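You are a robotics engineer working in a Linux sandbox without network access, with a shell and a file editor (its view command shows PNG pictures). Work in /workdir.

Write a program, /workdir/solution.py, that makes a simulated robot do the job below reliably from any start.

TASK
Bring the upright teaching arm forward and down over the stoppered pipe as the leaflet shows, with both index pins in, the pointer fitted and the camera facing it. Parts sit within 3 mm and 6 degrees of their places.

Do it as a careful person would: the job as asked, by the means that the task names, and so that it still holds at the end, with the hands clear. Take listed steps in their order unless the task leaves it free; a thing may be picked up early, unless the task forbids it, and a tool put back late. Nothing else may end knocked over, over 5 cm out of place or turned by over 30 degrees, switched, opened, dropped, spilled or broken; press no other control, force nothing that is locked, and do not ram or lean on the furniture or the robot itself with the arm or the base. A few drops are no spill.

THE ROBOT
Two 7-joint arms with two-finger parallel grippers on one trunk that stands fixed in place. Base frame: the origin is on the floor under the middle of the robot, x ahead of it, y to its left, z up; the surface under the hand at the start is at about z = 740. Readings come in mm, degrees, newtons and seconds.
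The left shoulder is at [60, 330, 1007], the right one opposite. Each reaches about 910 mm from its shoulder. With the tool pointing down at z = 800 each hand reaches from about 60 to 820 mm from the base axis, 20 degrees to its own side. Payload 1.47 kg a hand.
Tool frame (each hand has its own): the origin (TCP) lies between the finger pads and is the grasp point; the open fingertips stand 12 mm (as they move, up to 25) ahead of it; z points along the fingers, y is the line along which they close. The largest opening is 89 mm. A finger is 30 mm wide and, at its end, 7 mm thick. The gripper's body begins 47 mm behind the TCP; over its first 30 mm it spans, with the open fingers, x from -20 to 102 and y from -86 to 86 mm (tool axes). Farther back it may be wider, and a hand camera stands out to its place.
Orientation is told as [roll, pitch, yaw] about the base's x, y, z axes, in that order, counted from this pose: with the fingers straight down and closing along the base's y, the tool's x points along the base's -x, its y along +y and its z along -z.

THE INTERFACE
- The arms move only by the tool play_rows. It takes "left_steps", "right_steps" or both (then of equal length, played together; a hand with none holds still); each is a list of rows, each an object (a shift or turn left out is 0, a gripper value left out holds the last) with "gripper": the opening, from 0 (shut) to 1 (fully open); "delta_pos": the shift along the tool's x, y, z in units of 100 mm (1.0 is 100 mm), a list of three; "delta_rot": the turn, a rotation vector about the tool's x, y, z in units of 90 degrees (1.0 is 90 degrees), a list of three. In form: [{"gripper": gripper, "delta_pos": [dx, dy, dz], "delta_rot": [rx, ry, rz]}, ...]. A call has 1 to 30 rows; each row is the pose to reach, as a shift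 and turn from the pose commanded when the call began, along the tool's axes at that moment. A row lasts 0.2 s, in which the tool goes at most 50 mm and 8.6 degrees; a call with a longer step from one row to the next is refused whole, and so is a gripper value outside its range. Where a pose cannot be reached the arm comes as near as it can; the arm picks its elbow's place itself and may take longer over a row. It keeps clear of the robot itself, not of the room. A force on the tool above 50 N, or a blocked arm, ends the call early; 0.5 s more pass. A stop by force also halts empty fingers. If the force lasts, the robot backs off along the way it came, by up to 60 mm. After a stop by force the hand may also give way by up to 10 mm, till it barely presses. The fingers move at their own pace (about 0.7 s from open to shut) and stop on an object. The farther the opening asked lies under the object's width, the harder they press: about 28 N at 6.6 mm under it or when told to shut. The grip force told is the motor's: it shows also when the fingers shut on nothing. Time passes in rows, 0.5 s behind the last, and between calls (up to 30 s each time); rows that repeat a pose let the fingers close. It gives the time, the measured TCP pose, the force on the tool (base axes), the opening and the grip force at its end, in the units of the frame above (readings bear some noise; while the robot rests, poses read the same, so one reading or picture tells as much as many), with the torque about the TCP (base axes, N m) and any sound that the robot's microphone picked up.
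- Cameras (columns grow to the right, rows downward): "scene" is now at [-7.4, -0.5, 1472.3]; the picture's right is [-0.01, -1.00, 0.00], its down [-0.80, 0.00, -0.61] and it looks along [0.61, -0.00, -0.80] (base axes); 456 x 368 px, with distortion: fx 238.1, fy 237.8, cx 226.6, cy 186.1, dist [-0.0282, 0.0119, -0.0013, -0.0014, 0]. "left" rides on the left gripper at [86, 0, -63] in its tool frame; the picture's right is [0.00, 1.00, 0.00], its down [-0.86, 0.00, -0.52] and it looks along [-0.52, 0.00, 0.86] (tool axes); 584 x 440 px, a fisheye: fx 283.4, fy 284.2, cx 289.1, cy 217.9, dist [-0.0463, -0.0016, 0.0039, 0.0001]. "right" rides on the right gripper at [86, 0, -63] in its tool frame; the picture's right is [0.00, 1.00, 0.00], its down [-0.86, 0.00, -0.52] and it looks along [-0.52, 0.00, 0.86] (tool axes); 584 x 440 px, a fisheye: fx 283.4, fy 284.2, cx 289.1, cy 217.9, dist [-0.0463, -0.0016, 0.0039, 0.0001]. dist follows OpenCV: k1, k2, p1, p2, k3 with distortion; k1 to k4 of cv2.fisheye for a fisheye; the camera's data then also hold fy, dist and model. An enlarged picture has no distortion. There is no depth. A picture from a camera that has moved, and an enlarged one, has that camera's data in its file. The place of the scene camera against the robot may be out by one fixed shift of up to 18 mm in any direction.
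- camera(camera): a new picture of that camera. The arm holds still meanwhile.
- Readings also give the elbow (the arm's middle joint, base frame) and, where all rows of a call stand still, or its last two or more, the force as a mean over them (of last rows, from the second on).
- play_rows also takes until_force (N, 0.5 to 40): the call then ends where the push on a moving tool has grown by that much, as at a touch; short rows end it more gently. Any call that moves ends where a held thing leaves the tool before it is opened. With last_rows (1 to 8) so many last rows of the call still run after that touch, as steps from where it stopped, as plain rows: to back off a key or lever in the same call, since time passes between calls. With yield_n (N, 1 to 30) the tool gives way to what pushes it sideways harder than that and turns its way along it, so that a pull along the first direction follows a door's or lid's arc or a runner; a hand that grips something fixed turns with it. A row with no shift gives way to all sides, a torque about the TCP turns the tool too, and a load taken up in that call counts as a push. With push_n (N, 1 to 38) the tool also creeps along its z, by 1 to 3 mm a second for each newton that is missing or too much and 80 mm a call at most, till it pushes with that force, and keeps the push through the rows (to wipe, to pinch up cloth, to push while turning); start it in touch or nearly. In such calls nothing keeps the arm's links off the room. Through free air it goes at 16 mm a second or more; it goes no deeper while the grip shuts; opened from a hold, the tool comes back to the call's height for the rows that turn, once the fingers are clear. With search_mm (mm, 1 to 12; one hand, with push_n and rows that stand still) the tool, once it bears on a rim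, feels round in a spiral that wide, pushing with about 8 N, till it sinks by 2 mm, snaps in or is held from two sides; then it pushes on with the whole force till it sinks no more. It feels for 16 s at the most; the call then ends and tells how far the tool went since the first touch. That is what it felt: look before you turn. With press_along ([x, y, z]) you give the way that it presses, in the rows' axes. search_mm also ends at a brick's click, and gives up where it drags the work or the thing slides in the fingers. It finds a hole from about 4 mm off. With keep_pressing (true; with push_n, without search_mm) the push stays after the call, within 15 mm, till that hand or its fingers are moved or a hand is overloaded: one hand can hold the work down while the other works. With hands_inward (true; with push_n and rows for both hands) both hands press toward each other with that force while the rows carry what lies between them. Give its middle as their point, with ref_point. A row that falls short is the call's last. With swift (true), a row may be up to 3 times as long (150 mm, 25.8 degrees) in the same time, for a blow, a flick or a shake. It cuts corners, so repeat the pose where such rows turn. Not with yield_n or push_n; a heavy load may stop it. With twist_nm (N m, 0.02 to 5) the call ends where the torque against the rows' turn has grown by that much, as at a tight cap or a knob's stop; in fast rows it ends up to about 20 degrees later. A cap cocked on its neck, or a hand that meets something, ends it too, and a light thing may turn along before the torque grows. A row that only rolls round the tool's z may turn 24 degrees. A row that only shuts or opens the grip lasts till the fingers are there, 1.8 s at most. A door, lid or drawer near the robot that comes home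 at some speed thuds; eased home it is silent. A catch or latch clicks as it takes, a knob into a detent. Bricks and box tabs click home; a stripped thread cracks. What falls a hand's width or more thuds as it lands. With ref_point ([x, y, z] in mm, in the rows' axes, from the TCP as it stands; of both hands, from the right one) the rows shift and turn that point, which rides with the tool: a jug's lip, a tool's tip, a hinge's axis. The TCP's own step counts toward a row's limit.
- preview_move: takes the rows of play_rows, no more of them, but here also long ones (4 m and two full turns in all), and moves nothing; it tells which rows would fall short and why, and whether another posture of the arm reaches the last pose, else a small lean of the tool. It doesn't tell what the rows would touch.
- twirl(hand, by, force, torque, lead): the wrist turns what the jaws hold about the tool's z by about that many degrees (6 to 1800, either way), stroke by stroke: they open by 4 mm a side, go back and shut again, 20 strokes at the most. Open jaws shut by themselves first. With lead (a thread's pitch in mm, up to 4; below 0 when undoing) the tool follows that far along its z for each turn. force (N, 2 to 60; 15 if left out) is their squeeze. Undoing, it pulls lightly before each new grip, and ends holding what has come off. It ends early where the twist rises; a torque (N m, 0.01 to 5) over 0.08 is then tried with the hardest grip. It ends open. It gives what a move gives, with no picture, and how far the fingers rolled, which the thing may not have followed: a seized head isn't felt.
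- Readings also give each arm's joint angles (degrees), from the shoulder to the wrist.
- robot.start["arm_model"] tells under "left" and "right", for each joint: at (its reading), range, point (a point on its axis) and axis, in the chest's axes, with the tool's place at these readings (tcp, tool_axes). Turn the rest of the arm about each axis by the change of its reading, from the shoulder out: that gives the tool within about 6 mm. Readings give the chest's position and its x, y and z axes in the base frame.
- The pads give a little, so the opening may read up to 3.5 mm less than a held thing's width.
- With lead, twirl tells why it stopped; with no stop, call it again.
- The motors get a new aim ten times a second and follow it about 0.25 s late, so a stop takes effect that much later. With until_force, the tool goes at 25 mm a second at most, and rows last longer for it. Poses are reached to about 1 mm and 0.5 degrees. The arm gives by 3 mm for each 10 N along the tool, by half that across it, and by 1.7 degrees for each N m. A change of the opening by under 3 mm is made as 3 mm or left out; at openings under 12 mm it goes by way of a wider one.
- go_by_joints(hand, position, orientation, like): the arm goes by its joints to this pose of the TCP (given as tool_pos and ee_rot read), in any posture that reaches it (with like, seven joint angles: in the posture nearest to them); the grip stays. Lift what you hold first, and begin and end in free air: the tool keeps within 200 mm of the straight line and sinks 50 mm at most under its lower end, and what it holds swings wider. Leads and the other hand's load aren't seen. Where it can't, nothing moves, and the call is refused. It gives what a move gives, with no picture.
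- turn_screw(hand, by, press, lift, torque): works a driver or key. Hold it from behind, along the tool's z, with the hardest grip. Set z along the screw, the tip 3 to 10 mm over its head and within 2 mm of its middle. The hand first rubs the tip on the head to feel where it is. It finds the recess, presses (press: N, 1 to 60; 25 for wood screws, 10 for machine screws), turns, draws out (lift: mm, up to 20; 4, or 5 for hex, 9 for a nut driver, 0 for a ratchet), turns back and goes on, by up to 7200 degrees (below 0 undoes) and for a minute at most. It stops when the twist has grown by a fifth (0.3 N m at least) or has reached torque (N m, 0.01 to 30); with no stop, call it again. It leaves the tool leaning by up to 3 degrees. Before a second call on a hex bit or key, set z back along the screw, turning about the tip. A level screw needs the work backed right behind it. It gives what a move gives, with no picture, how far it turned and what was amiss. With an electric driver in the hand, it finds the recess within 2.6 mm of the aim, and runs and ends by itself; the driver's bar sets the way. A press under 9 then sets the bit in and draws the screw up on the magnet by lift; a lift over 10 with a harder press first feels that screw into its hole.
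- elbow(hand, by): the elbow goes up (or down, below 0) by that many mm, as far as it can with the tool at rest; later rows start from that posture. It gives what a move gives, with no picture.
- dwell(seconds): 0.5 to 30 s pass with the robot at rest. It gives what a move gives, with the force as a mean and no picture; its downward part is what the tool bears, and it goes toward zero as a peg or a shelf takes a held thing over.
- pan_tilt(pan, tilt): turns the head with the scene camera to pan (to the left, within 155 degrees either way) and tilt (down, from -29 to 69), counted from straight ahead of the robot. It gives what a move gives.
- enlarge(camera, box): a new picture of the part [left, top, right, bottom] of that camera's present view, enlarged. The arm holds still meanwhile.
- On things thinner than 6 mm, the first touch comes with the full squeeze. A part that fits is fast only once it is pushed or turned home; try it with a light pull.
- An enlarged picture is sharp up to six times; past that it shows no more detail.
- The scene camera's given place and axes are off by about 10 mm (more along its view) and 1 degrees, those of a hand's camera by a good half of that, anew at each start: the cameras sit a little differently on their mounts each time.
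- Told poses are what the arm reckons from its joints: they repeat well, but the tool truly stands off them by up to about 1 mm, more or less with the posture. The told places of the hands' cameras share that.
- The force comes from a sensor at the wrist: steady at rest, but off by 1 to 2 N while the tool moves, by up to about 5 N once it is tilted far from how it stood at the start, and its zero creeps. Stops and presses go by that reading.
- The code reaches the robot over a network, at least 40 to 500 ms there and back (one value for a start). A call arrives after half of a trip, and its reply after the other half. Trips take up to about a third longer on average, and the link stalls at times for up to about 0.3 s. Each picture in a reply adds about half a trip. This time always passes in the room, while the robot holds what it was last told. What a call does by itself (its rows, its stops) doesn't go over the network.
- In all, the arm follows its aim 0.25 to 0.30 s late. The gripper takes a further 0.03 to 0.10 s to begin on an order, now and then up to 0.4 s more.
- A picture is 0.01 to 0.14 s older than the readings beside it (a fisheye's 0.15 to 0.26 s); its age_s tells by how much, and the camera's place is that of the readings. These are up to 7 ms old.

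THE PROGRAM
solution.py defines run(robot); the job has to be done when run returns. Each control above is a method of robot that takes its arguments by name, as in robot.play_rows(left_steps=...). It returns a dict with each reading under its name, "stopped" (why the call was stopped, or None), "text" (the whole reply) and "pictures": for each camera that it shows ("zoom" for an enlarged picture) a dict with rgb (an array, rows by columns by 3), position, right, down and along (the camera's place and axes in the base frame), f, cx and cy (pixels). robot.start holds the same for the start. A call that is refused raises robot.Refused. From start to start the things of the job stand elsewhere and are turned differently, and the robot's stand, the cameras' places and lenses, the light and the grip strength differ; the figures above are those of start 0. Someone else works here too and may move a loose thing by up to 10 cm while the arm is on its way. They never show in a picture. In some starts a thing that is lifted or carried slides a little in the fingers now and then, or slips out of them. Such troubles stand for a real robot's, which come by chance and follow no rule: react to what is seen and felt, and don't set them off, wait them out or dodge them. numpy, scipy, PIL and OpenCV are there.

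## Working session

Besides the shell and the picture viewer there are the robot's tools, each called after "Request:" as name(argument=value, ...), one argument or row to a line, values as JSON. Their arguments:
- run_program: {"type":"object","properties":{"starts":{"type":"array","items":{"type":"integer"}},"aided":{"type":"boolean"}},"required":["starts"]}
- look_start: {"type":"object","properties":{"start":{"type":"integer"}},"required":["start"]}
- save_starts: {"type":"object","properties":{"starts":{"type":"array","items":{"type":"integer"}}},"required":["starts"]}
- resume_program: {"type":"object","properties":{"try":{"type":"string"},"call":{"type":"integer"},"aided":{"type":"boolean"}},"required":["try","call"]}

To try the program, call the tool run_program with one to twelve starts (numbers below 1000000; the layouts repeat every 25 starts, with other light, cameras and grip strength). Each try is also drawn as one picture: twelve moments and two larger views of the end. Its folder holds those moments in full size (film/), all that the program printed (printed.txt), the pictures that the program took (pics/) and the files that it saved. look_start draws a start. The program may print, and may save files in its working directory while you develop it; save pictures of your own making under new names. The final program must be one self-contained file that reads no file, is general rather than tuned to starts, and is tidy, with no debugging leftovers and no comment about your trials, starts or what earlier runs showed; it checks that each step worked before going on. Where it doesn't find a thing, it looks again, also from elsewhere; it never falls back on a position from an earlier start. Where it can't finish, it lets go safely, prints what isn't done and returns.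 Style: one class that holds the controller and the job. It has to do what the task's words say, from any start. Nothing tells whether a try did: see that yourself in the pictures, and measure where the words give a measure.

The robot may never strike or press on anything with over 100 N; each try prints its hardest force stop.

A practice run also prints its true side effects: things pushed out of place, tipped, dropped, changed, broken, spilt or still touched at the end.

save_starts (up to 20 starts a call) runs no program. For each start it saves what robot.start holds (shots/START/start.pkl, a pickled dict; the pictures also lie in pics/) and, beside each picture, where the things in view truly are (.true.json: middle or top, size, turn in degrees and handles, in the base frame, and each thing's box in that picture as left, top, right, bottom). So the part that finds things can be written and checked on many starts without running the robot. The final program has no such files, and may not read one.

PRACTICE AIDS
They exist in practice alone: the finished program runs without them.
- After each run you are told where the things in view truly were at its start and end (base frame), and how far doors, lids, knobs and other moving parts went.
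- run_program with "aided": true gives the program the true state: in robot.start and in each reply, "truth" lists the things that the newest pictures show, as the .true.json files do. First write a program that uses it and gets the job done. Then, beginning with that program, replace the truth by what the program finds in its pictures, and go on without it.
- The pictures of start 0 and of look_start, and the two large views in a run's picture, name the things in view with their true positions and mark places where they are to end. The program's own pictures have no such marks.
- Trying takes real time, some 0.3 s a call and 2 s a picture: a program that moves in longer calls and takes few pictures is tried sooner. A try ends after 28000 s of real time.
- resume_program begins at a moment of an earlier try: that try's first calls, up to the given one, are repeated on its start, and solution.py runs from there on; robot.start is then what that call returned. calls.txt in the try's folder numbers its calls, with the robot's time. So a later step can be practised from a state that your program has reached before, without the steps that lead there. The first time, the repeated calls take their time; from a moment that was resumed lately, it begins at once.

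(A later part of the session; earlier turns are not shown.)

```bash
cd /workdir && cat src/a_head.py src/d_motion.py
```

```text
"""Sets up the teaching arm as its leaflet shows.

Order of work: pipe, stopper, upper arm, forearm, wrist, two index pins, pointer, mast camera.
Things are found by fitting their outlines to the hand cameras' pictures, and every route is
played through on a model of the arm before it is driven. Lengths are mm, angles degrees.
"""
from collections import Counter, namedtuple
from functools import lru_cache
from itertools import product

import cv2
import numpy as np
from numpy.linalg import inv, norm
from scipy.optimize import least_squares
from scipy.spatial import ConvexHull
from scipy.spatial.transform import Rotation

# ---------------------------------------------------------------------------------- geometry

X, Y, Z = EYE = np.eye(3)


def turn(axis, angle):
    """Rotation matrix about a unit axis."""
    x, y, z = axis
    k = np.array([[0, -z, y], [z, 0, -x], [-y, x, 0]])
    a = np.radians(angle)
    return EYE + np.sin(a) * k + (1 - np.cos(a)) * k @ k


def pose(place=(0, 0, 0), axes=EYE):
    """4 x 4 transform."""
    t = np.eye(4)
    t[:3, :3], t[:3, 3] = axes, place
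    return t


def nudge(six):
    """Transform of a shift and a rotation vector."""
    angle = norm(six[3:6])
    return pose(six[:3], turn(six[3:6] / angle, angle) if angle else EYE)


def bearings(axes):
    """Roll, pitch and yaw of a rotation matrix."""
    yaw = np.degrees(np.arctan2(axes[1, 0], axes[0, 0]))
    rest = turn(Z, -yaw) @ axes
    roll, pitch = np.degrees(np.arctan2((-rest[1, 2], -rest[2, 0]), (rest[1, 1], rest[0, 0])))
    return [float(roll), float(pitch), float(yaw)]


def apply(t, points):
    return np.asarray(points, float) @ t[:3, :3].T + t[:3, 3]


def unit(vector):
    return vector / norm(vector)


def angle_between(a, b):
    return np.degrees(np.arccos(np.clip(a @ b, -1, 1)))


def apart(a, b):
    """Distance and angle between two poses."""
    cosine = (np.trace(a[:3, :3].T @ b[:3, :3]) - 1) / 2
    return norm(a[:3, 3] - b[:3, 3]), np.degrees(np.arccos(np.clip(cosine, -1, 1)))


def sweep(a, b, step=40.0):
    """Evenly spaced poses from a (left out) to b."""
    shift = b[:3, 3] - a[:3, 3]
    spin = Rotation.from_matrix(a[:3, :3].T @ b[:3, :3]).as_rotvec(degrees=True)
    count = int(max(norm(shift) / step, norm(spin) / 8)) + 1
    return [pose(share * shift) @ a @ nudge(np.r_[0, 0, 0, share * spin])
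            for share in np.arange(1, count + 1) / count]


def box(xs, ys, zs):
    return np.array(list(product(xs, ys, zs)), float)


def drum(radius, ends, axis=2, at=(0, 0), sides=20):
    """Corners of a prism along a coordinate axis; with one end, of a flat disc."""
    a = np.arange(sides) * 2 * np.pi / sides
    rims = [np.insert(np.c_[at[0] + r * np.cos(a), at[1] + r * np.sin(a)], axis, end, axis=1)
            for r, end in zip(np.broadcast_to(radius, len(ends)), ends)]
    return np.vstack(rims)


def chamfered(radius, low, high, cut, sides=20):
    """Corners of a prism along z with its rims cut."""
    return drum((radius - cut, radius, radius, radius - cut), (low, low + cut, high - cut, high), sides=sides)


def moved(t, shapes):
    """A shape is the corners of a convex body and its colour; one with no colour only hides."""
    return [(apply(t, corners), colour) for corners, colour in shapes]


def solid(corners):
    """Face planes and bounds of a convex body; None for a flat one."""
    if len(corners) < 6 or np.linalg.svd(corners - corners.mean(0), compute_uv=False)[2] < 1e-6:
        return None
    return np.unique(ConvexHull(corners).equations.round(5), axis=0), corners.min(0), corners.max(0)


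def solids(shapes):
    return [body for body in (solid(corners) for corners, _ in shapes) if body]


def skin(corners, gap):
    """Points spread over the faces of an eight-cornered body."""
    cell = corners.reshape(2, 2, 2, 3)
    counts = [int(norm(np.diff(cell, axis=k), axis=-1).max() / gap) + 2 for k in range(3)]
    grid = box(*(np.linspace(0, 1, n) for n in counts))
    grid = grid[((grid == 0) | (grid == 1)).any(1)]
    u, v, w = (np.c_[1 - share, share] for share in grid.T)
    return np.einsum('ni,nj,nk,ijkc->nc', u, v, w, cell)


def clearance(points, bodies, most=40.0):
    """Least distance from the points to the bodies, counted up to a limit."""
    points = points.reshape(-1, 3)
    first, last = points.min(0), points.max(0)
    for faces, low, high in bodies:
        if (first < high + most).all() and (last > low - most).all():
            near = points[((points > low - most) & (points < high + most)).all(1)]
            if len(near):
                most = max(0, min(most, (near @ faces[:, :3].T + faces[:, 3]).max(1).min()))
    return most


def hidden(origin, points, body, margin=0.5, short=4.0):
    """Which of the points lie behind a body, seen from the origin."""
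    faces, low, high = body
    lengths = norm(points - origin, axis=1)
    rays = (points - origin) / lengths[:, None]
    middle = (low + high) / 2 - origin
    near = middle @ middle - (rays @ middle) ** 2 < (norm(high - low) / 2 + margin) ** 2
    slope = rays[near] @ faces[:, :3].T
    cut = (margin - faces[:, :3] @ origin - faces[:, 3]) / np.where(abs(slope) < 1e-9, 1e-9, slope)
    enter = np.where(slope <= -1e-9, cut, 0).max(1, initial=0)
    leave = np.where(slope > -1e-9, cut, np.inf).min(1, initial=np.inf)
    near[near] = enter < np.minimum(leave, lengths[near] - short)
    return near


class TeachingArmJob:
    """Drives both arms through the leaflet's steps. A step that goes wrong raises RuntimeError."""

    def __init__(self, robot):
        self.robot = robot
        self.troubles = (RuntimeError, ValueError, cv2.error, robot.Refused)
        self.state = dict(robot.start)
        self.chest = pose(self.state['chest position'], np.transpose(self.state['chest axes']))
        self.aim = {hand: self.tool(hand) for hand in HANDS}  # the poses last commanded
        self.lens = {hand: robot.start['pictures'][hand] for hand in HANDS}
        self.told_eye = {hand: inv(self.tool(hand)) @ told_pose(self.lens[hand]) for hand in HANDS}
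        self.eye = dict(self.told_eye)  # each hand's camera in its tool's frame, as calibrated
        self.kit, self.angles = None, np.zeros(3)
        self.lead = np.array([0, 0.7, 0])  # how far each link lags behind the hand that turns it
        self.leaflet_place, self.leaflet, self.holder = pose((160, -150, 0)), [], []
        self.barred = {hand: [] for hand in HANDS}  # postures that an arm failed to reach
        self.trail = {hand: [] for hand in HANDS}  # the postures by which it came, the latest first
        self.loose = []  # (score, kind, place) of the parts lying about
        self.phantoms = []  # spots where a part seemed to lie, but did not
        self.fitted = {}  # the parts in their seats, by name, with their poses against these
        self.hand = self.name = self.kind = None  # the hand at work and what it has taken
        self.held = self.source = None  # that part's pose in the tool's frame, and where it was taken
        self.lost = None  # where a part has just slipped out
        self.misses = Counter()  # how often each part did not go in

    # -------------------------------------------------------------------------------- moving

    def call(self, control, **arguments):
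        reply = getattr(self.robot, control)(**arguments)
        self.state.update(reply)
        return reply

    def tool(self, hand):
        roll, pitch, yaw = self.state[hand + '_ee_rot']
        return pose(self.state[hand + '_tool_pos'],
                    turn(Z, yaw) @ turn(Y, pitch) @ turn(X, roll) @ DOWN)

    def joints(self, hand):
        return np.array(self.state[hand + '_joint angles'], float)

    def opening(self):
        return self.state[self.hand + '_opening']

    def drive(self, path, opening=None, **options):
        """Plays poses as rows of the working hand. Tells why it was stopped, or None."""
        hand = self.hand
        for first in range(0, len(path), 21):
            goals, rows = path[first:first + 21], []
            for goal in goals:
                change = inv(self.aim[hand]) @ goal
                spin = Rotation.from_matrix(change[:3, :3]).as_rotvec(degrees=True)
                rows.append(dict(delta_pos=(change[:3, 3] / 100).tolist(), delta_rot=(spin / 90).tolist()))
                if opening is not None:
                    rows[-1]['gripper'] = min(opening / WIDEST, 1.0)
            stopped = self.call('play_rows', **{hand + '_steps': rows}, **options)['stopped']
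            self.aim[hand], tool = goals[-1], self.tool(hand)
            distance, angle = apart(goals[-1], tool)
            if stopped or distance > 4 or angle > 2.5 or 'push_n' in options:
                nearest = min(goals, key=lambda goal: sum(apart(goal, tool)))
                self.aim[hand] = pose(tool[:3, 3], nearest[:3, :3]) if apart(nearest, tool)[1] < 1 else tool
                self.check_grip()
                return stopped or 'the arm fell short'
            self.check_grip()
        return None

    def slide(self, goal, step=15.0, **options):
        """Goes straight to a pose. Tells why it was stopped, or None."""
        return self.drive(sweep(self.aim[self.hand], goal, step) + [goal], **options)

    def shift(self, way, step=15.0, **options):
        return self.slide(pose(way) @ self.aim[self.hand], step, **options)

    def set_fingers(self, opening):
        self.call('play_rows', **{self.hand + '_steps': [dict(gripper=min(opening / WIDEST, 1.0))]})

    def close_on(self, width, least=0):
        """Shuts the fingers gently. Tells whether they hold something about this wide, or down to a least."""
        self.set_fingers(width + 5)
        self.set_fingers(0)
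        return (least or width - 4) < self.opening() + 0.5 < width + 4

    def check_grip(self):
        if self.held is not None and self.opening() < (4 if by_shaft(self.kind, self.held) else 12):
            self.held, self.lost = None, self.tool(self.hand) @ self.held
            raise RuntimeError(f'the {self.kind} slipped out of the fingers')

    def go_by_joints(self, goal, like):
        try:
            stopped = self.call('go_by_joints', hand=self.hand, position=goal[:3, 3].tolist(),
                                orientation=bearings(goal[:3, :3] @ DOWN), like=like.tolist())['stopped']
        except self.robot.Refused as refusal:
            stopped = refusal
        self.aim[self.hand] = self.tool(self.hand) if stopped else goal
        self.check_grip()
        if stopped:
            self.barred[self.hand].append(like)
            raise RuntimeError(f'the {self.hand} hand did not arrive: {stopped}')

    def travel(self, route, opening=None):
        """Takes the working hand along a route, sets its fingers and lets it come to rest for pictures."""
        hand, (goal, corners, _) = self.hand, route
        postures = np.vstack([np.linspace(a, b, int(abs((b - a) * LEVERS).max() / 500) + 2)[1:]
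                              for a, b in zip(corners, corners[1:])])
        for tool, posture in zip([*self.chain(hand, postures)[0][:-1], goal], postures):
            self.go_by_joints(tool, posture)
        self.trail[hand] = corners[::-1]
        if opening is not None and abs(opening - self.opening()) > 1.5:
            self.set_fingers(opening)
        else:
            self.call('dwell', seconds=0.5)

    def park(self):
        """Takes the working hand aside; if it is hemmed in, it first feels its way back and up."""
        hand, points = self.hand, self.hull(self.opening(), self.kind, self.held)
        for way in (None, self.aim[hand][:3, 2] * -40, Z * 50, Z * 50):
            if way is not None:
                self.shift(way, 5, until_force=5)
            route = self.route(hand, self.joints(hand), [PARKED[hand]], points, self.obstacles(hand))
            if route:
                return self.travel(route)
        raise RuntimeError(f'there is no clear way out for the {hand} hand')

    def use(self, hand):
        if self.hand not in (None, hand):
            self.park()
        self.hand = hand

    # ------------------------------------------------------------------------------ planning

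    def chain(self, hand, postures):
        """For rows of joint angles: the tool's pose, a point on each joint's axis, and that axis."""
        model = self.state['arm_model'][hand]
        frames, points, lines = np.tile(self.chest, (len(postures), 1, 1)), [], []
        axes, origin = frames[:, :3, :3], frames[:, :3, 3]
        for point, axis, angles in zip(model['point'], model['axis'], (postures - model['at']).T):
            points.append(origin + axes @ point)
            lines.append(axes @ axis)
            axes[:] = axes @ Rotation.from_rotvec(np.outer(angles, axis), degrees=True).as_matrix()
            origin[:] = points[-1] - axes @ point
        tools = frames @ pose(model['tcp'], np.transpose(model['tool_axes']))
        return tools, np.stack(points, 1), np.stack(lines, 1)

    def solve(self, hand, postures, goal, rounds, locked=()):
        """Takes rows of joint angles to a pose of the tool by least steps, as the robot does.

        Gives them, and which of them got there.
        """
        for _ in range(rounds):
            tools, points, lines = self.chain(hand, postures)
            slopes = np.dstack([np.cross(lines, tools[:, None, :3, 3] - points) / 300, lines])
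            slopes[:, locked] = 0
            spins = Rotation.from_matrix(goal[:3, :3] @ tools[:, :3, :3].swapaxes(1, 2)).as_rotvec()
            misses = np.c_[(goal - tools)[:, :3, 3] / 300, spins]
            steps = np.degrees(slopes @ np.linalg.solve(
                slopes.swapaxes(1, 2) @ slopes + 1e-4 * np.eye(6), misses[..., None]))[..., 0]
            postures = postures + steps * 30 / np.maximum(abs(steps).max(1, keepdims=True), 30)
        return postures, norm(misses, axis=1) < 0.01

    def links(self, hand, postures):
        """For rows of joint angles: the tool's pose, and points along the middle of forearm and wrist."""
        tools, points, _ = self.chain(hand, postures)
        forearm = np.linspace(points[:, 3], points[:, 5], 8, axis=1)
        wrist = tools[:, None, :3, 3] - tools[:, None, :3, 2] * [[195], [260]]
        return tools, np.hstack([forearm, wrist])

    def shoulder(self, hand):
        return apply(self.chest, self.state['arm_model'][hand]['point'][0])

    def spare(self, hand, tool):
        """How much of the arm's length is to spare with the tool at this pose."""
        x, y, z = apply(inv(tool), self.shoulder(hand))
        return ARM_LENGTH - np.hypot(np.hypot(x, y) - WRIST_ASIDE, z + WRIST_BEHIND)

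    def postures(self, hand, goals, bodies):
        """The postures at the first goal from which the tool can go straight on through the others.

        Each comes with its cost and with the posture at the last goal.
        """
        if any(self.spare(hand, goal) < 0 for goal in goals):
            return []
        seeds = [(30 - elbow, 25, elbow, 100, wrist, 60, roll) for elbow, wrist, roll
                 in product(range(-55, 40, 15), (-100, 0, 100), (-120, 0, 120))]
        first, there = self.solve(hand, np.array(seeds, float), goals[0], 14, [2])
        first = (first[there] + 180) % 360 - 180
        first = first[((first > JOINT_LIMITS[0]) & (first < JOINT_LIMITS[1])).all(1)]
        if not len(first):
            return []
        stages, good = [first[np.unique(first[:, 2:5:2].round(-1), axis=0, return_index=True)[1]]], True
        for goal in (t for a, b in zip(goals, goals[1:]) for t in sweep(a, b)):
            stage, there = self.solve(hand, stages[-1], goal, 3)
            good &= there & (abs(stage - stages[-1]).max(1) < 20)
            stages.append(stage)
        options = []
        for way in np.stack(stages, 1)[np.broadcast_to(good, len(stages[0]))]:
            margins = np.minimum(way - JOINT_LIMITS[0], JOINT_LIMITS[1] - way).min(0)
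            room = clearance(self.links(hand, way)[1], bodies, 90)
            if margins.min() > 0 and room > LINK_RADIUS + 5:
                cost = np.maximum(25 - margins, 0).sum() + abs(way[0, 2] + 10) / 3 - 2 * room
                options.append((cost, way[0], way[-1]))
        return options

    def scenery(self, angles=None, but=()):
        """Shapes of the kit with what is fitted to it, and of the leaflet."""
        angles = self.angles if angles is None else angles
        return kit_shapes(self.kit, angles) + self.leaflet + self.fitted_shapes(self.kit, angles, but)

    def fitted_shapes(self, kit, angles, but=()):
        return [(corners, None) for name, off in self.fitted.items() if name not in but
                for corners, _ in moved(seat_of(name, kit, angles) @ off, PARTS[SEATS[name][0]]['shapes'])]

    def obstacles(self, hand, but=None, angles=None):
        """All that a hand has to keep clear of, but for a loose part's place or a fitted part's name."""
        shapes = self.scenery(angles, [but] if isinstance(but, str) else ()) + self.holder
        for _, kind, place in self.loose:
            if place is not but:
                shapes += moved(place, PARTS[kind]['shapes'])
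        other = HANDS[hand == 'left']
        shoulder, elbow, wrist = self.chain(other, EASY_JOINTS[None])[1][0, 1::2]
        joints = [JOINT_BALL + point for point in (shoulder * (1, 1, 0), shoulder, elbow, wrist)]
        shapes += [(np.vstack(limb), None) for limb in zip(joints, joints[1:])]
        return solids(shapes + moved(PARKED[other], HAND_BOX) + HEAD_MAST + moved(self.kit, FURNITURE))

    @staticmethod
    def hull(opening, kind=None, held=None):
        """Points on a hand and on what it holds."""
        points = [hand_points(int(opening), 22)]
        if held is not None:
            points += [apply(held, skin(box(*zip(corners.min(0), corners.max(0))), 16))
                       for corners, _ in PARTS[kind]['shapes']]
        return np.vstack(points)

    @staticmethod
    def leeway(poses, opening, bodies):
        """The room that a hand has at these poses; the pads, being known best, count 6 mm more."""
        points = hand_points(int(opening), 6)
        pads, rest = (clearance(np.array([apply(t, part) for t in poses]), bodies, 16)
                      for part in (points[points[:, 2] > 5], points[points[:, 2] <= 5]))
        return min(pads + 6, rest) if pads > 1 else 0

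    def exits(self, hand, posture):
        """Ways from a posture out into free air, each a list of postures."""
        start = self.chain(hand, posture[None])[0][0]
        x, y, z = apply(inv(self.kit), start[:3, 3])
        high, front, side = max(z + 20, 150), min(x - 20, -190), max(y, 220) if y > -60 else min(y, -400)
        inward = unit((self.shoulder(hand) - start[:3, 3]) * (1, 1, 0))
        low, top = np.minimum(JOINT_LIMITS[0], posture) - 3, np.maximum(JOINT_LIMITS[1], posture) + 3
        ways = [[posture]]
        for places in ([(x, y, high)], [(front, y, z)], [(x, y, high), (front, y, high)],
                       [(x, y, high + 110)], [(x, y, high + 110), (front, y, high + 110)],
                       [(x, side, high)], [(x, side, high), (front, side, high)],
                       [(x, y, high) + 120 * inward], [(front, y, z + 35)],
                       [(x, y + 90, z)], [(x, y - 90, z)], [(x, y - 90, z), (front, y - 90, z)]):
            way = [posture]
            for place in apply(self.kit, places):
                goal = pose(place, start[:3, :3])
                goal = pose(inward * 1.2 * max(5 - self.spare(hand, goal), 0)) @ goal
                (station,), (there,) = self.solve(hand, way[-1][None], goal, 5)
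                if there and (station > low).all() and (station < top).all():
                    way.append(station)
            if len(way) > len(places):
                ways.append(way)
        return ways

    def route(self, hand, joints, goals, points, bodies, laden=False):
        """A clear way from a posture to the first goal, from which the tool can go on through the others.

        A laden hand keeps low, so that what slips out of it does not bounce far.
        Gives that goal, the postures on the way to it and the posture at the last goal; or None.
        """
        options = self.postures(hand, goals, bodies)
        options.sort(key=lambda option: option[0] + length([joints, option[1]]) / 40)
        (start,), arm = self.links(hand, joints[None])
        ends = [(t[:3, 3], clearance(apply(t, points), bodies) - 2) for t in (start, goals[0])]
        arm_room = clearance(arm, bodies, 80) - 2

        def clear(corners, wanted):
            postures = np.vstack([np.linspace(a, b, int(length([a, b]) / 16) + 2)
                                  for a, b in zip(corners, corners[1:] or corners)])
            if any(norm((postures[1:] - barred) * LEVERS, axis=1).min() < 20 for barred in self.barred[hand]):
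                return False
            tools, links = self.links(hand, postures)
            clouds = points @ tools[:, :3, :3].swapaxes(1, 2) + tools[:, None, :3, 3]
            needs = np.min([np.where(norm(tools[:, :3, 3] - end, axis=1) < 70, min(room, wanted), wanted)
                            for end, room in ends], 0)
            away = np.min([norm((tools[:, :3, 3] - end)[:, :2], axis=1) for end, _ in ends], 0) > 90
            return (clouds[away, :, 2].min(initial=np.inf) > TABLE + (35 if laden else 5 * wanted)
                    and clearance(links, bodies, 80) > min(LINK_RADIUS + wanted / 4, arm_room)
                    and all(clearance(clouds[needs == need], bodies, need) >= need
                            for need in set(needs) if need > 0))

        def effort(ways):
            postures = np.array(sum(ways, []))
            return length(postures) + 4 * laden * self.chain(hand, postures)[0][:, 2, 3].max()

        if not options:
            return None
        starts = self.exits(hand, joints) + [[joints] + self.trail[hand][:count] for count in (2, 3, 4)]
        for wanted in (20, 9):
            outs = [way for way in starts if clear(way, wanted)]
            for _, first, last in options[:3]:
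                ins = [way[::-1] for way in self.exits(hand, first) if clear(way, wanted)]
                for out, hub, back in sorted(product(outs, ([], [EASY_JOINTS]), ins), key=effort)[:60]:
                    if clear(out[-1:] + hub + back[:1], wanted):
                        return goals[0], out + hub + back, last
        return None
```

```bash
cd /workdir && cat src/f_job.py | head -420
```

```text
    # ------------------------------------------------------------------------ picking things up

    def find(self, name):
        """The place of a loose part. If none is known, looks under the hand and then round the bench."""
        kind, _, side = SEATS[name]
        below = apply(inv(self.kit), self.tool(self.hand)[:3, 3]) * (1, 1, 0)
        spots = [(x, y, 0) for y in (-170, 60, -400, 290) for x in (-200, 60)]
        looks = [(hand, spot, heading, 20, 400) for headings in ((5, -5), (70, -70)) for spot in spots
                 for hand, heading in zip(HANDS, headings) if (spot[1] > -100) == (hand == 'left')]
        looks.sort(key=lambda look: look[0] != self.hand)
        for look in [(self.hand, below, heading, 25, 300) for heading in (0, 70, -70)] + looks:
            if any(old[1] == kind for old in self.loose):
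                break
            self.use(look[0])
            if self.look_from(*look[1:]):
                self.survey(self.snap())
        found = [old for old in self.loose if old[1] == kind]
        if not found:
            self.phantoms = []
            raise RuntimeError(f'the {kind} was not found')
        return max(found, key=lambda old: old[0] + old[2][1, 3] / (700 if side == 'left' else -700))[2]

    def grasps(self, hand, kind, place, bodies):
        """The grasps that have room, each with its opening, the handiest first."""
        axis, options = place[:3, 2], []
        if kind == 'camera':
            lines = [min(place[:3, :2].T, key=lambda line: abs(line[2]) - 0.3 * (line @ place[:3, 0]))]
        elif abs(axis[2]) > 0.9:
            lines = [turn(Z, yaw) @ Y for yaw in range(0, 180, 15 if axis[2] > 0 else 30)]
        else:
            skews = (0, 28, -28, 52, -52) if kind in ('pin', 'pointer') else (0,)
            lines = [turn(Z, skew) @ np.cross(Z, axis) for skew in skews]
            lines += [axis] * bool(abs(axis[2]) < 0.2 and kind != 'pointer')
        ready = abs(axis[2]) < 0.9 if kind == 'pin' else axis[2] > 0.9  # it need not be tipped on the way
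        tilts = (0, 7, -7, 15, -15, 35, -35, 55, -55) if ready else (20, -20, 40, -40, 0, 60, -60)
        shafts = [shape for shape in PARTS[kind]['shapes'] if shape[1] == 'plain']
        bodies = bodies + solids(moved(place, shafts))
        for line, sign, tilt in product(lines, (1, -1), tilts):
            across = sign * unit(line * (1, 1, 0))
            for play, aside, offset in FITTINGS.get(kind, SNUG):
                tool = grasp_of(kind, place, across, tilt, aside, offset)
                held = inv(tool) @ place
                if (ready and any(offset) or not sound(kind, held)
                        or self.spare(hand, pose(Z * 55) @ tool) < 0):
                    continue
                opening = girth(kind, held) + play
                room = self.leeway([tool @ pose((0, 0, -back)) for back in (0, 30, 65)], opening, bodies)
                if room > 4:
                    cost = 4 * max(12 - room, 0) + 60 / play + abs(aside) + norm(offset) / 2
                    cost += apart(self.aim[hand], tool)[1] / 20 + abs(tilt) * (2 if ready else 0.1)
                    cost += 60 * abs(across @ axis) + 60 * by_shaft(kind, held) + 140 * askew(held)
                    if kind == 'pointer' and not ready:  # its tip is seen best if it points ahead
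                        cost += angle_between(held[:3, 2], -Z) / 2
                    options.append((cost, ((across, tilt, aside, offset), opening)))
                    if room >= 12:
                        break
        return [grasp for _, grasp in sorted(options, key=lambda option: option[0])]

    def plan_pick(self, name, place):
        """A hand, a grasp, an opening and a route, or None; if it can be, the grasp also suits the seat."""
        kind, _, first = SEATS[name]
        hands, grasps = (first, HANDS[first == 'left']), {}
        for rest, hand in product([None] + rests_of(kind), hands):
            bodies, around = self.obstacles(hand, place), self.obstacles(hand)
            if hand not in grasps:
                grasps[hand] = dict(enumerate(self.grasps(hand, kind, place, bodies)))
            for index, (grasp, opening) in list(grasps[hand].items()):
                tool = grasp_of(kind, place, *grasp)
                held, lifted = inv(tool) @ place, pose(Z * 55) @ tool
                goals = [tool @ pose((0, 0, -65)), tool, lifted]
                if not self.postures(hand, goals, around):
                    del grasps[hand][index]
                    continue
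                placings = self.placings(hand, name, held, lifted, bodies, rest)
                points = self.hull(max(opening, self.state[hand + '_opening']))
                route = placings and self.route(hand, self.joints(hand), goals, points, around)
                if route is None:
                    del grasps[hand][index]
                elif route and self.plan_placing(hand, route[2], kind, held, placings, bodies):
                    return hand, grasp, opening, route
        return None

    def examine(self, kind, place, pictures, lean=0.5):
        """Fits a loose part to close pictures, as it was thought to be and in the other ways it may rest.

        Gives its place and the share of its outline that bears this out.
        """
        middle = middle_of(kind, place)
        guesses = [guess for picture in pictures for _, sort, guess in self.detect(picture)
                   if sort == kind and norm(middle_of(kind, guess) - middle) < 35]
        things = []
        for guess in guesses + [place]:
            spin = 0 if abs(guess[2, 2]) > 0.99 and kind != 'camera' else 10
            frame, play = pose(middle_of(kind, guess)), lean + (kind == 'pointer')
            spread = (5, 5, 0.4 * lean, play, play, spin)
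            things += [(kind, frame @ pose(axes=turn(Z, yaw)) @ inv(frame) @ guess, frame, spread)
                       for yaw in ((0, -spin, spin, 180) if spin else (0,))]
        fits = (self.refine(pictures, [thing], reaches=(7, 4, 2, 1)) for thing in things)
        found = best_fit((fit for fit in fits if self.possible(kind, fit.places[0])), 0.85)
        if found is None:
            return place, 0
        seen = found.places[0]
        if kind == 'camera' and reversed_camera(pictures, seen):
            seen = seen @ pose(axes=turn(Z, 180))
        if kind == 'pipe' and seen[:3, 2] @ place[:3, 2] < -0.5:  # its two ends are alike
            seen = seen @ pose((0, 0, 36), turn(X, 180))
        return seen, found.shares[0]

    def study(self, kind, place):
        """Looks at a doubtful part from several sides. Gives its place, or None if it is not there."""
        middle, wide, close = middle_of(kind, place), [], []
        spot = apply(inv(self.kit), middle)
        self.use('left' if middle[1] > -100 else 'right')
        sides = (0, 55), (70, 30), (-70, 30), (0, 30), (140, 20), (-140, 20), (40, 55)
        for distance, side in product((200, 320), sides):
            if len(close) < 3 and self.look_from(spot, *side, distance):
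                wide.append(self.snap())
                close += self.zoom((middle, 140))
        place, share = self.examine(kind, place, close, 12)
        self.phantoms += [middle] * bool(share < 0.35)
        self.forget(middle)
        self.survey(*wide)
        if share < 0.35:
            return None
        self.forget(middle_of(kind, place))
        self.loose.append((1, kind, place))
        return place

    def take(self, name, grasp, opening, place):
        """Feels its way to a grasp and shuts the fingers on the part. Tells whether it has it."""
        kind, hover, held = SEATS[name][0], self.aim[self.hand], inv(grasp) @ place
        self.slide(grasp @ pose((0, 0, -45)))
        if self.slide(grasp, 4, until_force=6) or not self.close_on(girth(kind, held), 13 * askew(held)):
            self.set_fingers(opening)
            self.slide(hover)
            return False
        self.name, self.kind, self.source = name, kind, place
        self.held = inv(self.tool(self.hand)) @ place
        return True

    def fetch(self, name):
        """Finds a part, looks at it again from just above, and picks it up."""
        kind, studied = SEATS[name][0], None
        for _ in range(8):
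            place = self.find(name)
            plan = self.plan_pick(name, place)
            if plan is None and place is studied:
                self.forget(middle_of(kind, place))
                raise RuntimeError(f'the {kind} lies out of reach')
            if plan is None:
                self.park()
                studied = self.study(kind, place)
                continue
            hand, (across, *manner), opening, route = plan
            self.use(hand)
            self.travel(route, opening)
            middle = middle_of(kind, place)
            seen, share = self.examine(kind, place, self.zoom((middle, 130)))
            if share < 0.55:
                if place is not studied:
                    studied = self.study(kind, place)
                    continue
                seen = place
            self.forget(middle)
            self.loose.append((0.9, kind, seen))
            twist = apart(seen, place)[1] if kind == 'camera' else angle_between(seen[:3, 2], place[:3, 2])
            if norm(middle_of(kind, seen) - middle) > 15 or twist > 20:
                continue
            if kind == 'camera' or abs(seen[2, 2]) < 0.9:
                across = unit(spin_of(seen @ inv(place)) @ across)
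            grasp = grasp_of(kind, seen, across, *manner)
            if self.leeway([grasp], opening, self.obstacles(hand, seen)) < 2:
                continue
            if self.take(name, grasp, opening, seen):
                self.forget(middle_of(kind, seen))
                self.shift(Z * 55, 8)
                return
            print(f'The fingers missed the {kind}.')
            studied = self.study(kind, seen)
        raise RuntimeError(f'the {kind} could not be picked up')

    # ------------------------------------------------------------------------ putting things in

    def free_spot(self, bodies):
        """A spot on the bench in front of the kit, with room all round and within both hands' reach."""
        spots = apply(self.kit, box((-160, -200, -240), range(-400, 120, 40), (0,)))
        bodies = [body for body in bodies if body[2][2] > self.kit[2, 3]]
        return max(spots, key=lambda spot: clearance(spot + Z * 10, bodies, 110) - abs(spot[1]) / 8)

    def placings(self, hand, name, held, start, bodies, rest):
        """Poses for a held part that leave the hand room: in its seat or, given a rest, so on the bench.

        Each comes with the way out of it, its depth, and how far short of it the hand has to let go.
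        """
        (kind, depth, side), seat = SEATS[name], seat_of(name, self.kit, self.angles)
        if rest is None:
            spins = () if makeshift(kind, held) else range(0, 360, 360 if kind == 'camera' else 15)
            targets, out = [seat @ pose(axes=turn(Z, spin)) for spin in spins], seat[:3, 2]
        else:
            spot, depth, out = self.free_spot(bodies), 0, Z
            if kind != 'camera':  # a round part may roll till the hand is uppermost
                up = (start @ held)[2] if askew(held) else -held[2]
                roll = np.arctan2(rest[2, 1], rest[2, 0]) - np.arctan2(up[1], up[0])
                rest = rest @ pose(axes=turn(Z, np.degrees(roll)))
            targets = [pose(spot, turn(Z, yaw)) @ rest for yaw in range(0, 360, 15)]
        options, handy = [], seat[:3, 2] if kind == 'pin' else Y if side == 'left' else -Y
        for target in targets:
            tool = target @ inv(held)
            overlook = ((tool @ self.eye[hand])[:3, 3] - target[:3, 3]) @ out - depth
            spare, lean = self.spare(hand, pose(out * 50) @ tool), angle_between(tool[:3, 2], -Z)
            if spare < 0 or (lean > 96 or overlook < 25 if rest is None else lean > 72):
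                continue
            for short in SHORTS.get(kind, (0,)) if rest is None else (0,):
                room = self.leeway([pose(out * d) @ tool for d in (short, short + 25)],
                                   girth(kind, held) + 8, bodies)
                if room > (3.5 if self.held is None else 3):
                    cost = (4 * max(14 - room, 0) + apart(start, tool)[1] / 10 + lean + 6 * short
                            + angle_between(target[:3, 2], handy) / 2 + max(120 - spare, 0) / 6)
                    options.append((cost, (target, out, depth, short)))
                    break
        return [placing for _, placing in sorted(options, key=lambda option: option[0])]

    def plan_placing(self, hand, joints, kind, held, placings, bodies):
        """The first placing that the arm can reach, and the route to just before it; or None."""
        points = self.hull(girth(kind, held), kind, held)
        for target, out, depth, short in placings[:12]:
            tool = target @ inv(held)
            retreat = (out if depth else -tool[:3, 2]) * 50
            goals = [pose(out * (depth + 22)) @ tool, tool, pose(retreat) @ tool]
            route = self.route(hand, joints, goals, points, bodies, laden=True)
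            if route:
                return (target, short), route
        return None

    def carry(self, rests):
        """Takes the held part to just before its seat or, given rests, over a place to put it down.

        Gives its goal and how far short of that the hand has to let go, or None.
        """
        hand, bodies = self.hand, self.obstacles(self.hand)
        choices = [self.placings(hand, self.name, self.held, self.aim[hand], bodies, rest)
                   for rest in rests or [None]]
        for placings in choices + [[(self.source, Z, 25, 0)]] * bool(rests):
            plan = self.plan_placing(hand, self.joints(hand), self.kind, self.held, placings, bodies)
            if plan:
                self.travel(plan[1])
                return plan[0]
        return None

    def sight(self, name=None, fine=False):
        """Measures how the part sits in the fingers and, in the same picture, where its seat is.

        Only clear slips are believed, unless the look is a fine one.
        Gives that seat, or None if no seat is named or the part is not made out.
        """
        kind, tool = self.kind, self.tool(self.hand)
        wide, narrow = spreads = np.array([(3, 1.5, 3, 1, 6, 1.5), (0.7, 1.5, 0.5, 1, 1.5, 1)])
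        if kind == 'pin':  # its six-sided knob is held by two corners or by two flats
            roll = np.degrees(np.arctan2(self.held[1, 1], self.held[1, 0])) + 30 * (self.opening() < 17.3)
            self.held = self.held @ pose(axes=turn(Z, roll))
            spreads[:, 3 + np.argmax(abs(self.held[:3, 2]))] = 15
        if kind == 'pointer':  # its tip, which tells of a swivel, shows well only over the tube's mouth
            narrow[4] = 0.5
        place = tool @ self.held
        frame = pose(middle_of(kind, place), tool[:3, :3])
        spots, others = [(frame[:3, 3] + place[:3, 3]) / 2], []
        if name:
            spots.append(apply(seat_of(name, self.kit, self.angles), (0, 0, SEATS[name][1])))
        if name == 'stopper':
            pipe = seat_of('pipe', self.kit, self.angles)
            others = [('pipe', pipe, pipe, (1.5, 1.5, 0.3, 0, 0, 0))]
        pictures = self.zoom((np.mean(spots, axis=0), 80 + norm(spots[0] - spots[-1])))

        def fit(slip, spread):
            thing = kind, frame @ nudge(np.array(slip)) @ inv(frame) @ place, frame, spread
            if name == 'pointer':
                return self.refine(pictures, [thing], KIT_PUSHED, (8, 5, 3, 1.5, 0.8), but=[name])
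            return self.refine(pictures, [thing] + others, KIT_PLAY if name else KIT_FIXED,
                               but=[other[0] for other in others])

        found = best_fit((fit(slip, wide) for slip in SLIPS), 0.62)
        if found.shares[0] < 0.4:
            return None
        if not fine and angle_between(found.places[0][:3, 2], place[:3, 2]) < 4:
            slide = apply(inv(frame), middle_of(kind, found.places[0]))
            found = fit((*slide * (norm(slide) > 2.5), 0, 0, 0), narrow)
        self.held, self.angles = inv(tool) @ found.places[0], found.angles
        if name:
            return found.places[1] @ pose((0, 0, 28)) if others else seat_of(name, found.kit, found.angles)
        return None

    def put_down(self):
        """Stands the held part on a free spot of the bench, or else back where it was taken."""
        kind, placing = self.kind, self.carry(rests_of(self.kind))
        if placing is None:
            raise RuntimeError(f'there is nowhere to put the {kind}')
        self.sight()
        spin = EYE if kind == 'camera' else spin_of(self.in_hand(placing[0]))
        tool = placing[0] @ pose(axes=spin) @ inv(self.held)
        if not self.slide(pose(Z * 6) @ tool, 5, until_force=5):
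            self.slide(pose(Z * -4) @ tool, 0.8, until_force=2.5)
        self.held = None
        self.set_fingers(self.opening() + 5)
        self.set_fingers(self.opening() + 20)
        self.shift(tool[:3, 2] * -65, 10)
        self.loose.append((1, kind, placing[0]))

    def bring(self, name):
        """Gets a part to just before its seat. Gives how far short of home the hand has to let go."""
        for _ in range(4):
            if self.held is None:
                self.fetch(name)
            placing = self.carry(None)
            if placing:
                return placing[1]
            self.put_down()
        raise RuntimeError(f'no grip on the {name} reaches its seat')

    def in_hand(self, seat):
        """The held part's pose against a seat."""
        return inv(seat) @ self.tool(self.hand) @ self.held

    def line_up(self, name):
        """Brings the held part in line with its seat, no deeper than just short of it. Gives the seat."""
        depth, aside = SEATS[name][1], 0
        if name == 'pointer':  # after a miss it is tried nearer and farther, which the camera tells worst
            depth, aside = depth - propped(self.kit, self.angles), (0, 2.8, -2.8)[self.misses[name] % 3]
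        for last, gaps in ((False, (12,)), (True, (9, 3))):
            seat = self.sight(name, last and name == 'pointer')
            if seat is None:
                self.put_down()
                raise RuntimeError(f'the {name} could not be made out in the fingers')
            off = self.in_hand(seat)
            spin = EYE if name == 'camera' else spin_of(off)
            for gap in gaps:
                goal = seat @ pose((0, 0, min(depth + gap, off[2, 3])), spin)
                self.slide(goal @ inv(self.held) @ pose(X * aside * last), gap / 2)
        return seat

    def threaded(self):
        """Whether a picture shows the held pointer so far down its tube that it will slide home by itself."""
        seat = self.sight('pointer')
        if seat is None:
            return False
        off = self.in_hand(seat)
        return off[2, 3] + propped(self.kit, self.angles) < 65 and off[2, 2] > 0.99

    def feed(self, name, short=0):
        """Feeds the held part straight into its seat and lets go.

        Pins and pointer have tapered tips and are only pushed; the rest feel for the hole if they catch.
        """
        (kind, depth, _), seat = SEATS[name], self.line_up(name)
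        out = seat[:3, 2]

        def gap():
            return self.in_hand(seat)[2, 3]

        self.fitted[name] = pose((0, 0, short))
        try:
            if kind == 'pointer':
                self.shift(out * (short + 2.5 - gap()), 2.5, until_force=3)
            else:
                self.shift(out * (short + 0.3 - gap()), 1.5, until_force=6 if kind == 'pin' else 4)
                if gap() > 3.5 and kind != 'pin':
                    self.drive([self.aim[self.hand]] * 4, push_n=6, search_mm=3,
                               press_along=(-self.held[:3, 2]).tolist())
            if not (self.threaded() if kind == 'pointer' else gap() < short + 3.5):
                self.shift(out * (depth + 22 - gap()), 5)
                del self.fitted[name]
                self.misses[name] += 1
                raise RuntimeError(f'the {name} did not go in')
            self.fitted[name], self.held = pose((0, 0, gap()), spin_of(self.in_hand(seat))), None
        finally:
            if self.held is None:
                self.set_fingers(self.opening() + 9)
                self.shift(out * 20, 8)
                self.shift(out * 30)

    def inspect(self, name):
        """Looks how a part sits in its seat, if need be from other sides too.

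        Gives the seat as seen, or None if the part is not there.
        """
        (kind, depth, _), sign = SEATS[name], 1 if self.hand == 'left' else -1
        seat, expected = seat_of(name, self.kit, self.angles), self.fitted[name]
        middle = middle_of(kind, seat @ expected)
        spread = (0.5, 0.5, 3, 3, 3, 20) if kind == 'pin' else (0.6, 0.6, 2, 1.2, 1.2, 4 * (kind == 'camera'))
        guesses = [expected] + [pose((0, 0, gap), spin_of(expected)) for gap in range(0, depth - 3, 5)]
        for view in (None, (10 * sign, 50, 200), (45 * sign, 35, 200)):
            if view and not self.look_from(apply(inv(self.kit), middle), *view):
                continue
            pictures, frame = self.zoom((middle, 110)), seat @ pose((0, 0, depth - 6))
            things = [(kind, seat @ guess, frame, spread) for guess in guesses]
            fits = (self.refine(pictures, [thing], KIT_PLAY, but=[name]) for thing in things)
            found = best_fit(fits, 0.7, 0.1)
            if found.shares[0] > 0.5:
                seen = seat_of(name, found.kit, found.angles)
                self.fitted[name], self.angles = inv(seen) @ found.places[0], found.angles
                if kind != 'camera' or not reversed_camera(pictures, found.places[0]):
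                    return seen
                self.loose.append((1, kind, found.places[0] @ pose(axes=turn(Z, 180))))
                break
        print(f'The {name} is not in its seat as it should be.')
        del self.fitted[name]
        return None

    def return_to(self, name, grips, openings):
        """Brings a hand to behind a part that is not home, for the handiest of some poses against its seat.

        Gives that pose.
        """
        kind, seat = SEATS[name][0], seat_of(name, self.kit, self.angles)
        behind = seat @ pose(misfit(kind, self.fitted[name]) + 45 * Z)
        for hand in (self.hand, HANDS[self.hand == 'left']):
            bodies, options = self.obstacles(hand, name), []
            for grip in grips:
                room = min(self.leeway([seat @ grip], opening, bodies) for opening in openings)
                if room > 3:
                    cost = 8 * max(14 - room, 0) + apart(self.aim[hand], behind @ grip)[1] / 5
```

```bash
cd /workdir && cat src/f_job.py | sed -n 420,640p
```

```text
                    cost = 8 * max(14 - room, 0) + apart(self.aim[hand], behind @ grip)[1] / 5
                    options.append((cost, grip))
            points, around = self.hull(max(*openings, self.state[hand + '_opening'])), self.obstacles(hand)
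            for _, grip in sorted(options, key=lambda option: option[0])[:12]:
                route = self.route(hand, self.joints(hand), [behind @ grip, seat @ grip], points, around)
                if route:
                    self.use(hand)
                    self.travel(route)
                    return grip
        raise RuntimeError(f'the {name} cannot be reached in its seat')

    def press(self, name):
        """Pushes a pin home with the side of the shut fingers, rising so as to lift its drooping knob."""
        side = pose((0, -18, 71), np.c_[Z, X, Y])
        grip = self.return_to(name, [pose(axes=turn(Z, spin)) @ side for spin in range(0, 360, 10)], [0])
        seat = self.inspect(name)
        if seat is not None:
            out, home, gap = seat[:3, 2], seat @ grip, self.fitted[name][2, 3] + 4
            self.set_fingers(0)
            self.slide(pose((out - 0.4 * Z) * gap) @ home, 6, until_force=6)
            if self.slide(pose(-out) @ home, 1.5, until_force=min(5 + 4 * self.misses[name], 13)):
                self.misses[name] += 1
            self.fitted[name] = pose(axes=spin_of(self.fitted[name]))
            self.shift(out * 45, 8)
            self.set_fingers(35)

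    def reseat(self, name):
        """Takes hold of a part that is not home, from behind, and feeds it in."""
        kind, depth, _ = SEATS[name]
        width, (along, inset) = girth(kind, pose(axes=turn(Z, 90))), PARTS[kind]['grip']
        grips = [pose((0, 0, fingertip(width) + along - inset), turn(Z, spin) @ DOWN) @ pose((aside, 0, 0))
                 for aside, spin in product((0, 6), range(90, 450, 180 if kind == 'camera' else 10))]
        grip = self.return_to(name, grips, (width + 8, width + 18))
        self.set_fingers(width + 18)
        seat = self.inspect(name)
        if seat is None:
            return
        off = self.fitted[name]
        entered = off[2, 3] < depth - 3
        place = seat @ pose(misfit(kind, off) * (Z if entered else 1))
        if not self.take(name, place @ grip, width + 18, place):
            raise RuntimeError(f'the fingers missed the {name}')
        del self.fitted[name]
        if not entered:
            self.shift(seat[:3, 2] * 20, 5)
        self.feed(name)

    def check_fall(self, name):
        """Looks whether a part that slipped out close to its seat has fallen into it."""
        lost, self.lost, self.phantoms = self.lost, None, []
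        if norm((lost - seat_of(name, self.kit, self.angles))[:2, 3]) < 60:
            self.fitted[name] = pose((0, 0, SEATS[name][1] / 2))
            if name == 'pointer':  # its weight may have turned the joints
                self.true_up()
            self.inspect(name)

    def install(self, name):
        """Fits a part, from wherever it is now, and sees that it is home."""
        if self.lost is not None:
            self.check_fall(name)
        for tolerance in (1.8, 1.8, 2.3, 2.8, 3.3):
            if name not in self.fitted:
                self.feed(name, self.bring(name))
            if self.inspect(name) is not None:
                self.loose = [old for old in self.loose if old[1] in self.wanted()]
                off = self.fitted[name]
                x, y, gap = misfit(SEATS[name][0], off)
                if gap < tolerance and np.hypot(x, y) < 3 and angle_between(off[:3, 2], Z) < 3 + tolerance:
                    return
                (self.press if SEATS[name][0] == 'pin' else self.reseat)(name)
        raise RuntimeError(f'the {name} does not stay in its seat')

    # ------------------------------------------------------------------- setting the kit's joints

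    def measure(self):
        """Reads the kit's joint angles from the front, searching if they are not as expected."""
        self.use('right')
        self.look_from((0, -90, 135), 0, 80, 230)
        spots = [(frame[:3, 3], 120) for frame in link_frames(self.kit, self.angles)]
        pictures, expected = [self.snap()] + self.zoom(*spots), self.angles
        changes = [step * sign * axis for step in range(6, 80, 7) for sign in (-1, 1) for axis in EYE]
        for guess in expected + np.array([(0, 0, 0), (2, 2, 0), *changes]):
            if (guess > -12).all() and (guess < (57, 97, 97)).all():
                self.angles = guess
                _, self.angles, _, shares = self.refine(
                    pictures, kit_spread=(1, 1, 1, 0.1, 0.1, 0.1, 3, 3, 5), reaches=(8, 5, 3, 1.5, 0.8))
                if shares[1:].min() > 0.4:
                    return
        self.angles = expected
        raise RuntimeError("the teaching arm's joints could not be read")

    def aims(self):
        """The angles to set now; the arm gives a little as the pins and the pointer go in."""
        return ANGLES - SETTLING * ('pointer' not in self.fitted)

    def swing(self, joint):
        """Takes a link by its sides and turns it to the leaflet's angle."""
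        self.use('right')
        hand, aims = self.hand, self.aims()
        wanted = np.where(np.arange(3) <= joint, aims + self.lead * EYE[joint], self.angles)
        # Always ending the same way round makes the lag repeat; a pinned joint has little play for that.
        run_up = np.where(EYE[joint], ANGLES - ((3, 3, 4) if 'shoulder pin' in self.fitted else 5), wanted)
        stages = np.vstack([np.linspace(self.angles, run_up, int(abs(run_up - self.angles).max() / 2.5) + 2),
                            np.linspace(run_up, wanted, 3)[1:]])
        depth, radii, width = ((-3, (75,), 40), (32, (64, 58), 31.5), (0, (17,), 24))[joint]
        opening, options = width + 16, []
        checks = [(link_frames(self.kit, a)[joint], self.obstacles(hand, angles=a))
                  for a in np.linspace(self.angles, wanted, 3)]
        for radius, roll, tilt in product(radii, (0, 180), (0, -10, 10, -20, 20)):
            grip = pose((depth, 0, radius), turn(X, roll) @ turn(Y, tilt - 90) @ DOWN) @ pose((0, 0, -17))
            room = min(self.leeway([link @ grip, link @ grip @ pose((0, 0, -50))], opening, bodies)
                       for link, bodies in checks)
            if room > 3:
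                options.append((abs(tilt) + 4 * max(12 - room, 0) + roll / 20, grip))
        for _, grip in sorted(options, key=lambda option: option[0]):
            arc = [link_frames(self.kit, a)[joint] @ grip for a in stages]
            hover, away = arc[0] @ pose((0, 0, -60)), arc[-1] @ pose((0, 0, -95))
            route = self.route(hand, self.joints(hand), [hover, *arc[::3], arc[-1], away],
                               self.hull(max(opening, self.opening())), checks[0][1])
            if route:
                break
        else:
            raise RuntimeError(f'the {JOINTS[joint]} is out of reach')
        self.travel(route, opening)
        if self.slide(arc[0], 5, until_force=6) or not self.close_on(width):
            self.set_fingers(opening)
            self.slide(hover)
            self.measure()
            raise RuntimeError(f'the fingers missed the {JOINTS[joint]}')
        stopped = self.drive(arc[1:] + arc[-1:] * 2, until_force=15)
        self.angles = stages[np.argmin([apart(t, self.tool(hand))[1] for t in arc])] if stopped else wanted
        self.set_fingers(width + 6)
        self.set_fingers(opening)
        self.shift(self.aim[hand][:3, 2] * -95)
        self.measure()
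        if not stopped:
            self.lead[joint] = np.clip(self.lead[joint] + 0.9 * (aims - self.angles)[joint], -2, 2)

    def flaw(self, angles):
        """How far these angles, and with them the pointer's ends, are from the aims: up to 1 will do."""
        ends, aimed = (apply(link_frames(self.kit, a)[2], [(0, 0, -30), (0, 0, 70)])
                       for a in (angles, self.aims()))
        return max(*abs(angles - self.aims()) / (0.8, 1, 1.8), *norm(ends - aimed, axis=1) / (1.8, 2.6))

    def true_up(self, allowed=1):
        """Corrects the joint that matters most, till the arm stands as the leaflet says."""
        self.measure()
        for leniency in (1, 1, 1, 1, 1.2, 1.2, 1.5, 1.5, 2):
            if self.flaw(self.angles) < max(allowed, leniency):
                return
            gains = [self.flaw(np.where(axis, self.aims(), self.angles)) for axis in EYE]
            far = np.flatnonzero(abs(self.angles - self.aims()) > 1.8)
            self.swing(far[0] if len(far) else np.argmin(gains))
        raise RuntimeError("the teaching arm's joints do not stay at their angles")

    # ------------------------------------------------------------------------------- the job

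    def prepare(self):
        for hand in HANDS:
            self.hand = hand
            self.go_by_joints(PARKED[hand], EASY_JOINTS)
        self.hand = None
        self.find_kit()
        self.calibrate()

    def persist(self, step, *arguments):
        """Does a step, trying again from what is then seen if it goes wrong."""
        for _ in range(5):
            try:
                return step(*arguments)
            except self.troubles as trouble:
                print(f'Trying again: {trouble}.')
        return step(*arguments)

    def steps(self):
        """The name, the method and the arguments of each step, in the leaflet's order."""
        steps = [('finding the kit', self.prepare)]
        steps += [(name, self.install, name) for name in ('pipe', 'stopper')]
        steps += [(name, self.swing, joint) for joint, name in enumerate(JOINTS)]
        steps += [('joint angles', self.true_up)]
        steps += [(name, self.install, name) for name in ('shoulder pin', 'elbow pin')]
        steps += [('joint angles', self.true_up), ('pointer', self.install, 'pointer')]
        steps += [('joint angles', self.true_up), ('camera', self.install, 'camera')]
        return steps + [('last look at the joint angles', self.true_up, 1.5)]

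    def work(self):
        steps = self.steps()
        try:
            while steps:
                self.persist(*steps[0][1:])
                steps.pop(0)
            print('The teaching arm is set up.')
        except self.troubles as trouble:
            print(f'Giving up: {trouble}. Not done: {", ".join(step[0] for step in steps)}.')
        self.stand_back()

    def stand_back(self):
        """Puts down what is still held and takes the hand clear."""
        try:
            if self.held is not None:
                self.put_down()
            self.park()
        except self.troubles as trouble:
            print(f'The hand could not be taken clear: {trouble}.')


def run(robot):
    TeachingArmJob(robot).work()
```

```bash
cd /workdir && cat dev/sm.sh; ls runs | tail -12; cat runs/046_start234/printed.txt | cut -c1-170 | grep -n -i -E "STEP|slip|miss|not|could|stopped" | head -60
```

```text
#!/bin/bash
# sm.sh RUN [FROM] [TO]: compact summary (no moves, last fit of each picture set only)
f=$(ls /workdir/runs/$1*/log.txt | head -1)
awk -v a="${2:-STEP}" -v b="$3" 'index($0,a){on=1} b!="" && on && index($0,b){exit} on' $f | grep -vE "^  #.*(op [0-9.]+ J \[[^]]*\] (dJ[0-9]+)? *$)" | sed -E 's/ +/ /g; s/\[ /[/g; s/ J \[[^]]*\]//; s/array//g; s/[()]//g; s/\.0\b//g; s/stopped in row ([0-9]+) [a-z ]+: the force on the tool changed.*/TOUCH\1/; s/.until_force.: /uf/; s/, / /g; s/\.( |\])/\1/g; s/-0( |\])/0\1/g' | awk '{k=$2 $3} /^ fit/{ if (k!=pk && p!="") print p; p=$0; pk=k; next} {if(p!="")print p; p=""; pk=""; print} END{if(p!="")print p}' | cut -c1-${4:-170}
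043_start232
043_start233
044_start231
045_start231
046_start234
046_start235
046_start236
046_start250
046_start251
046_start252
046_start253
046_start254
1:Trying again: the pipe slipped out of the fingers.
```

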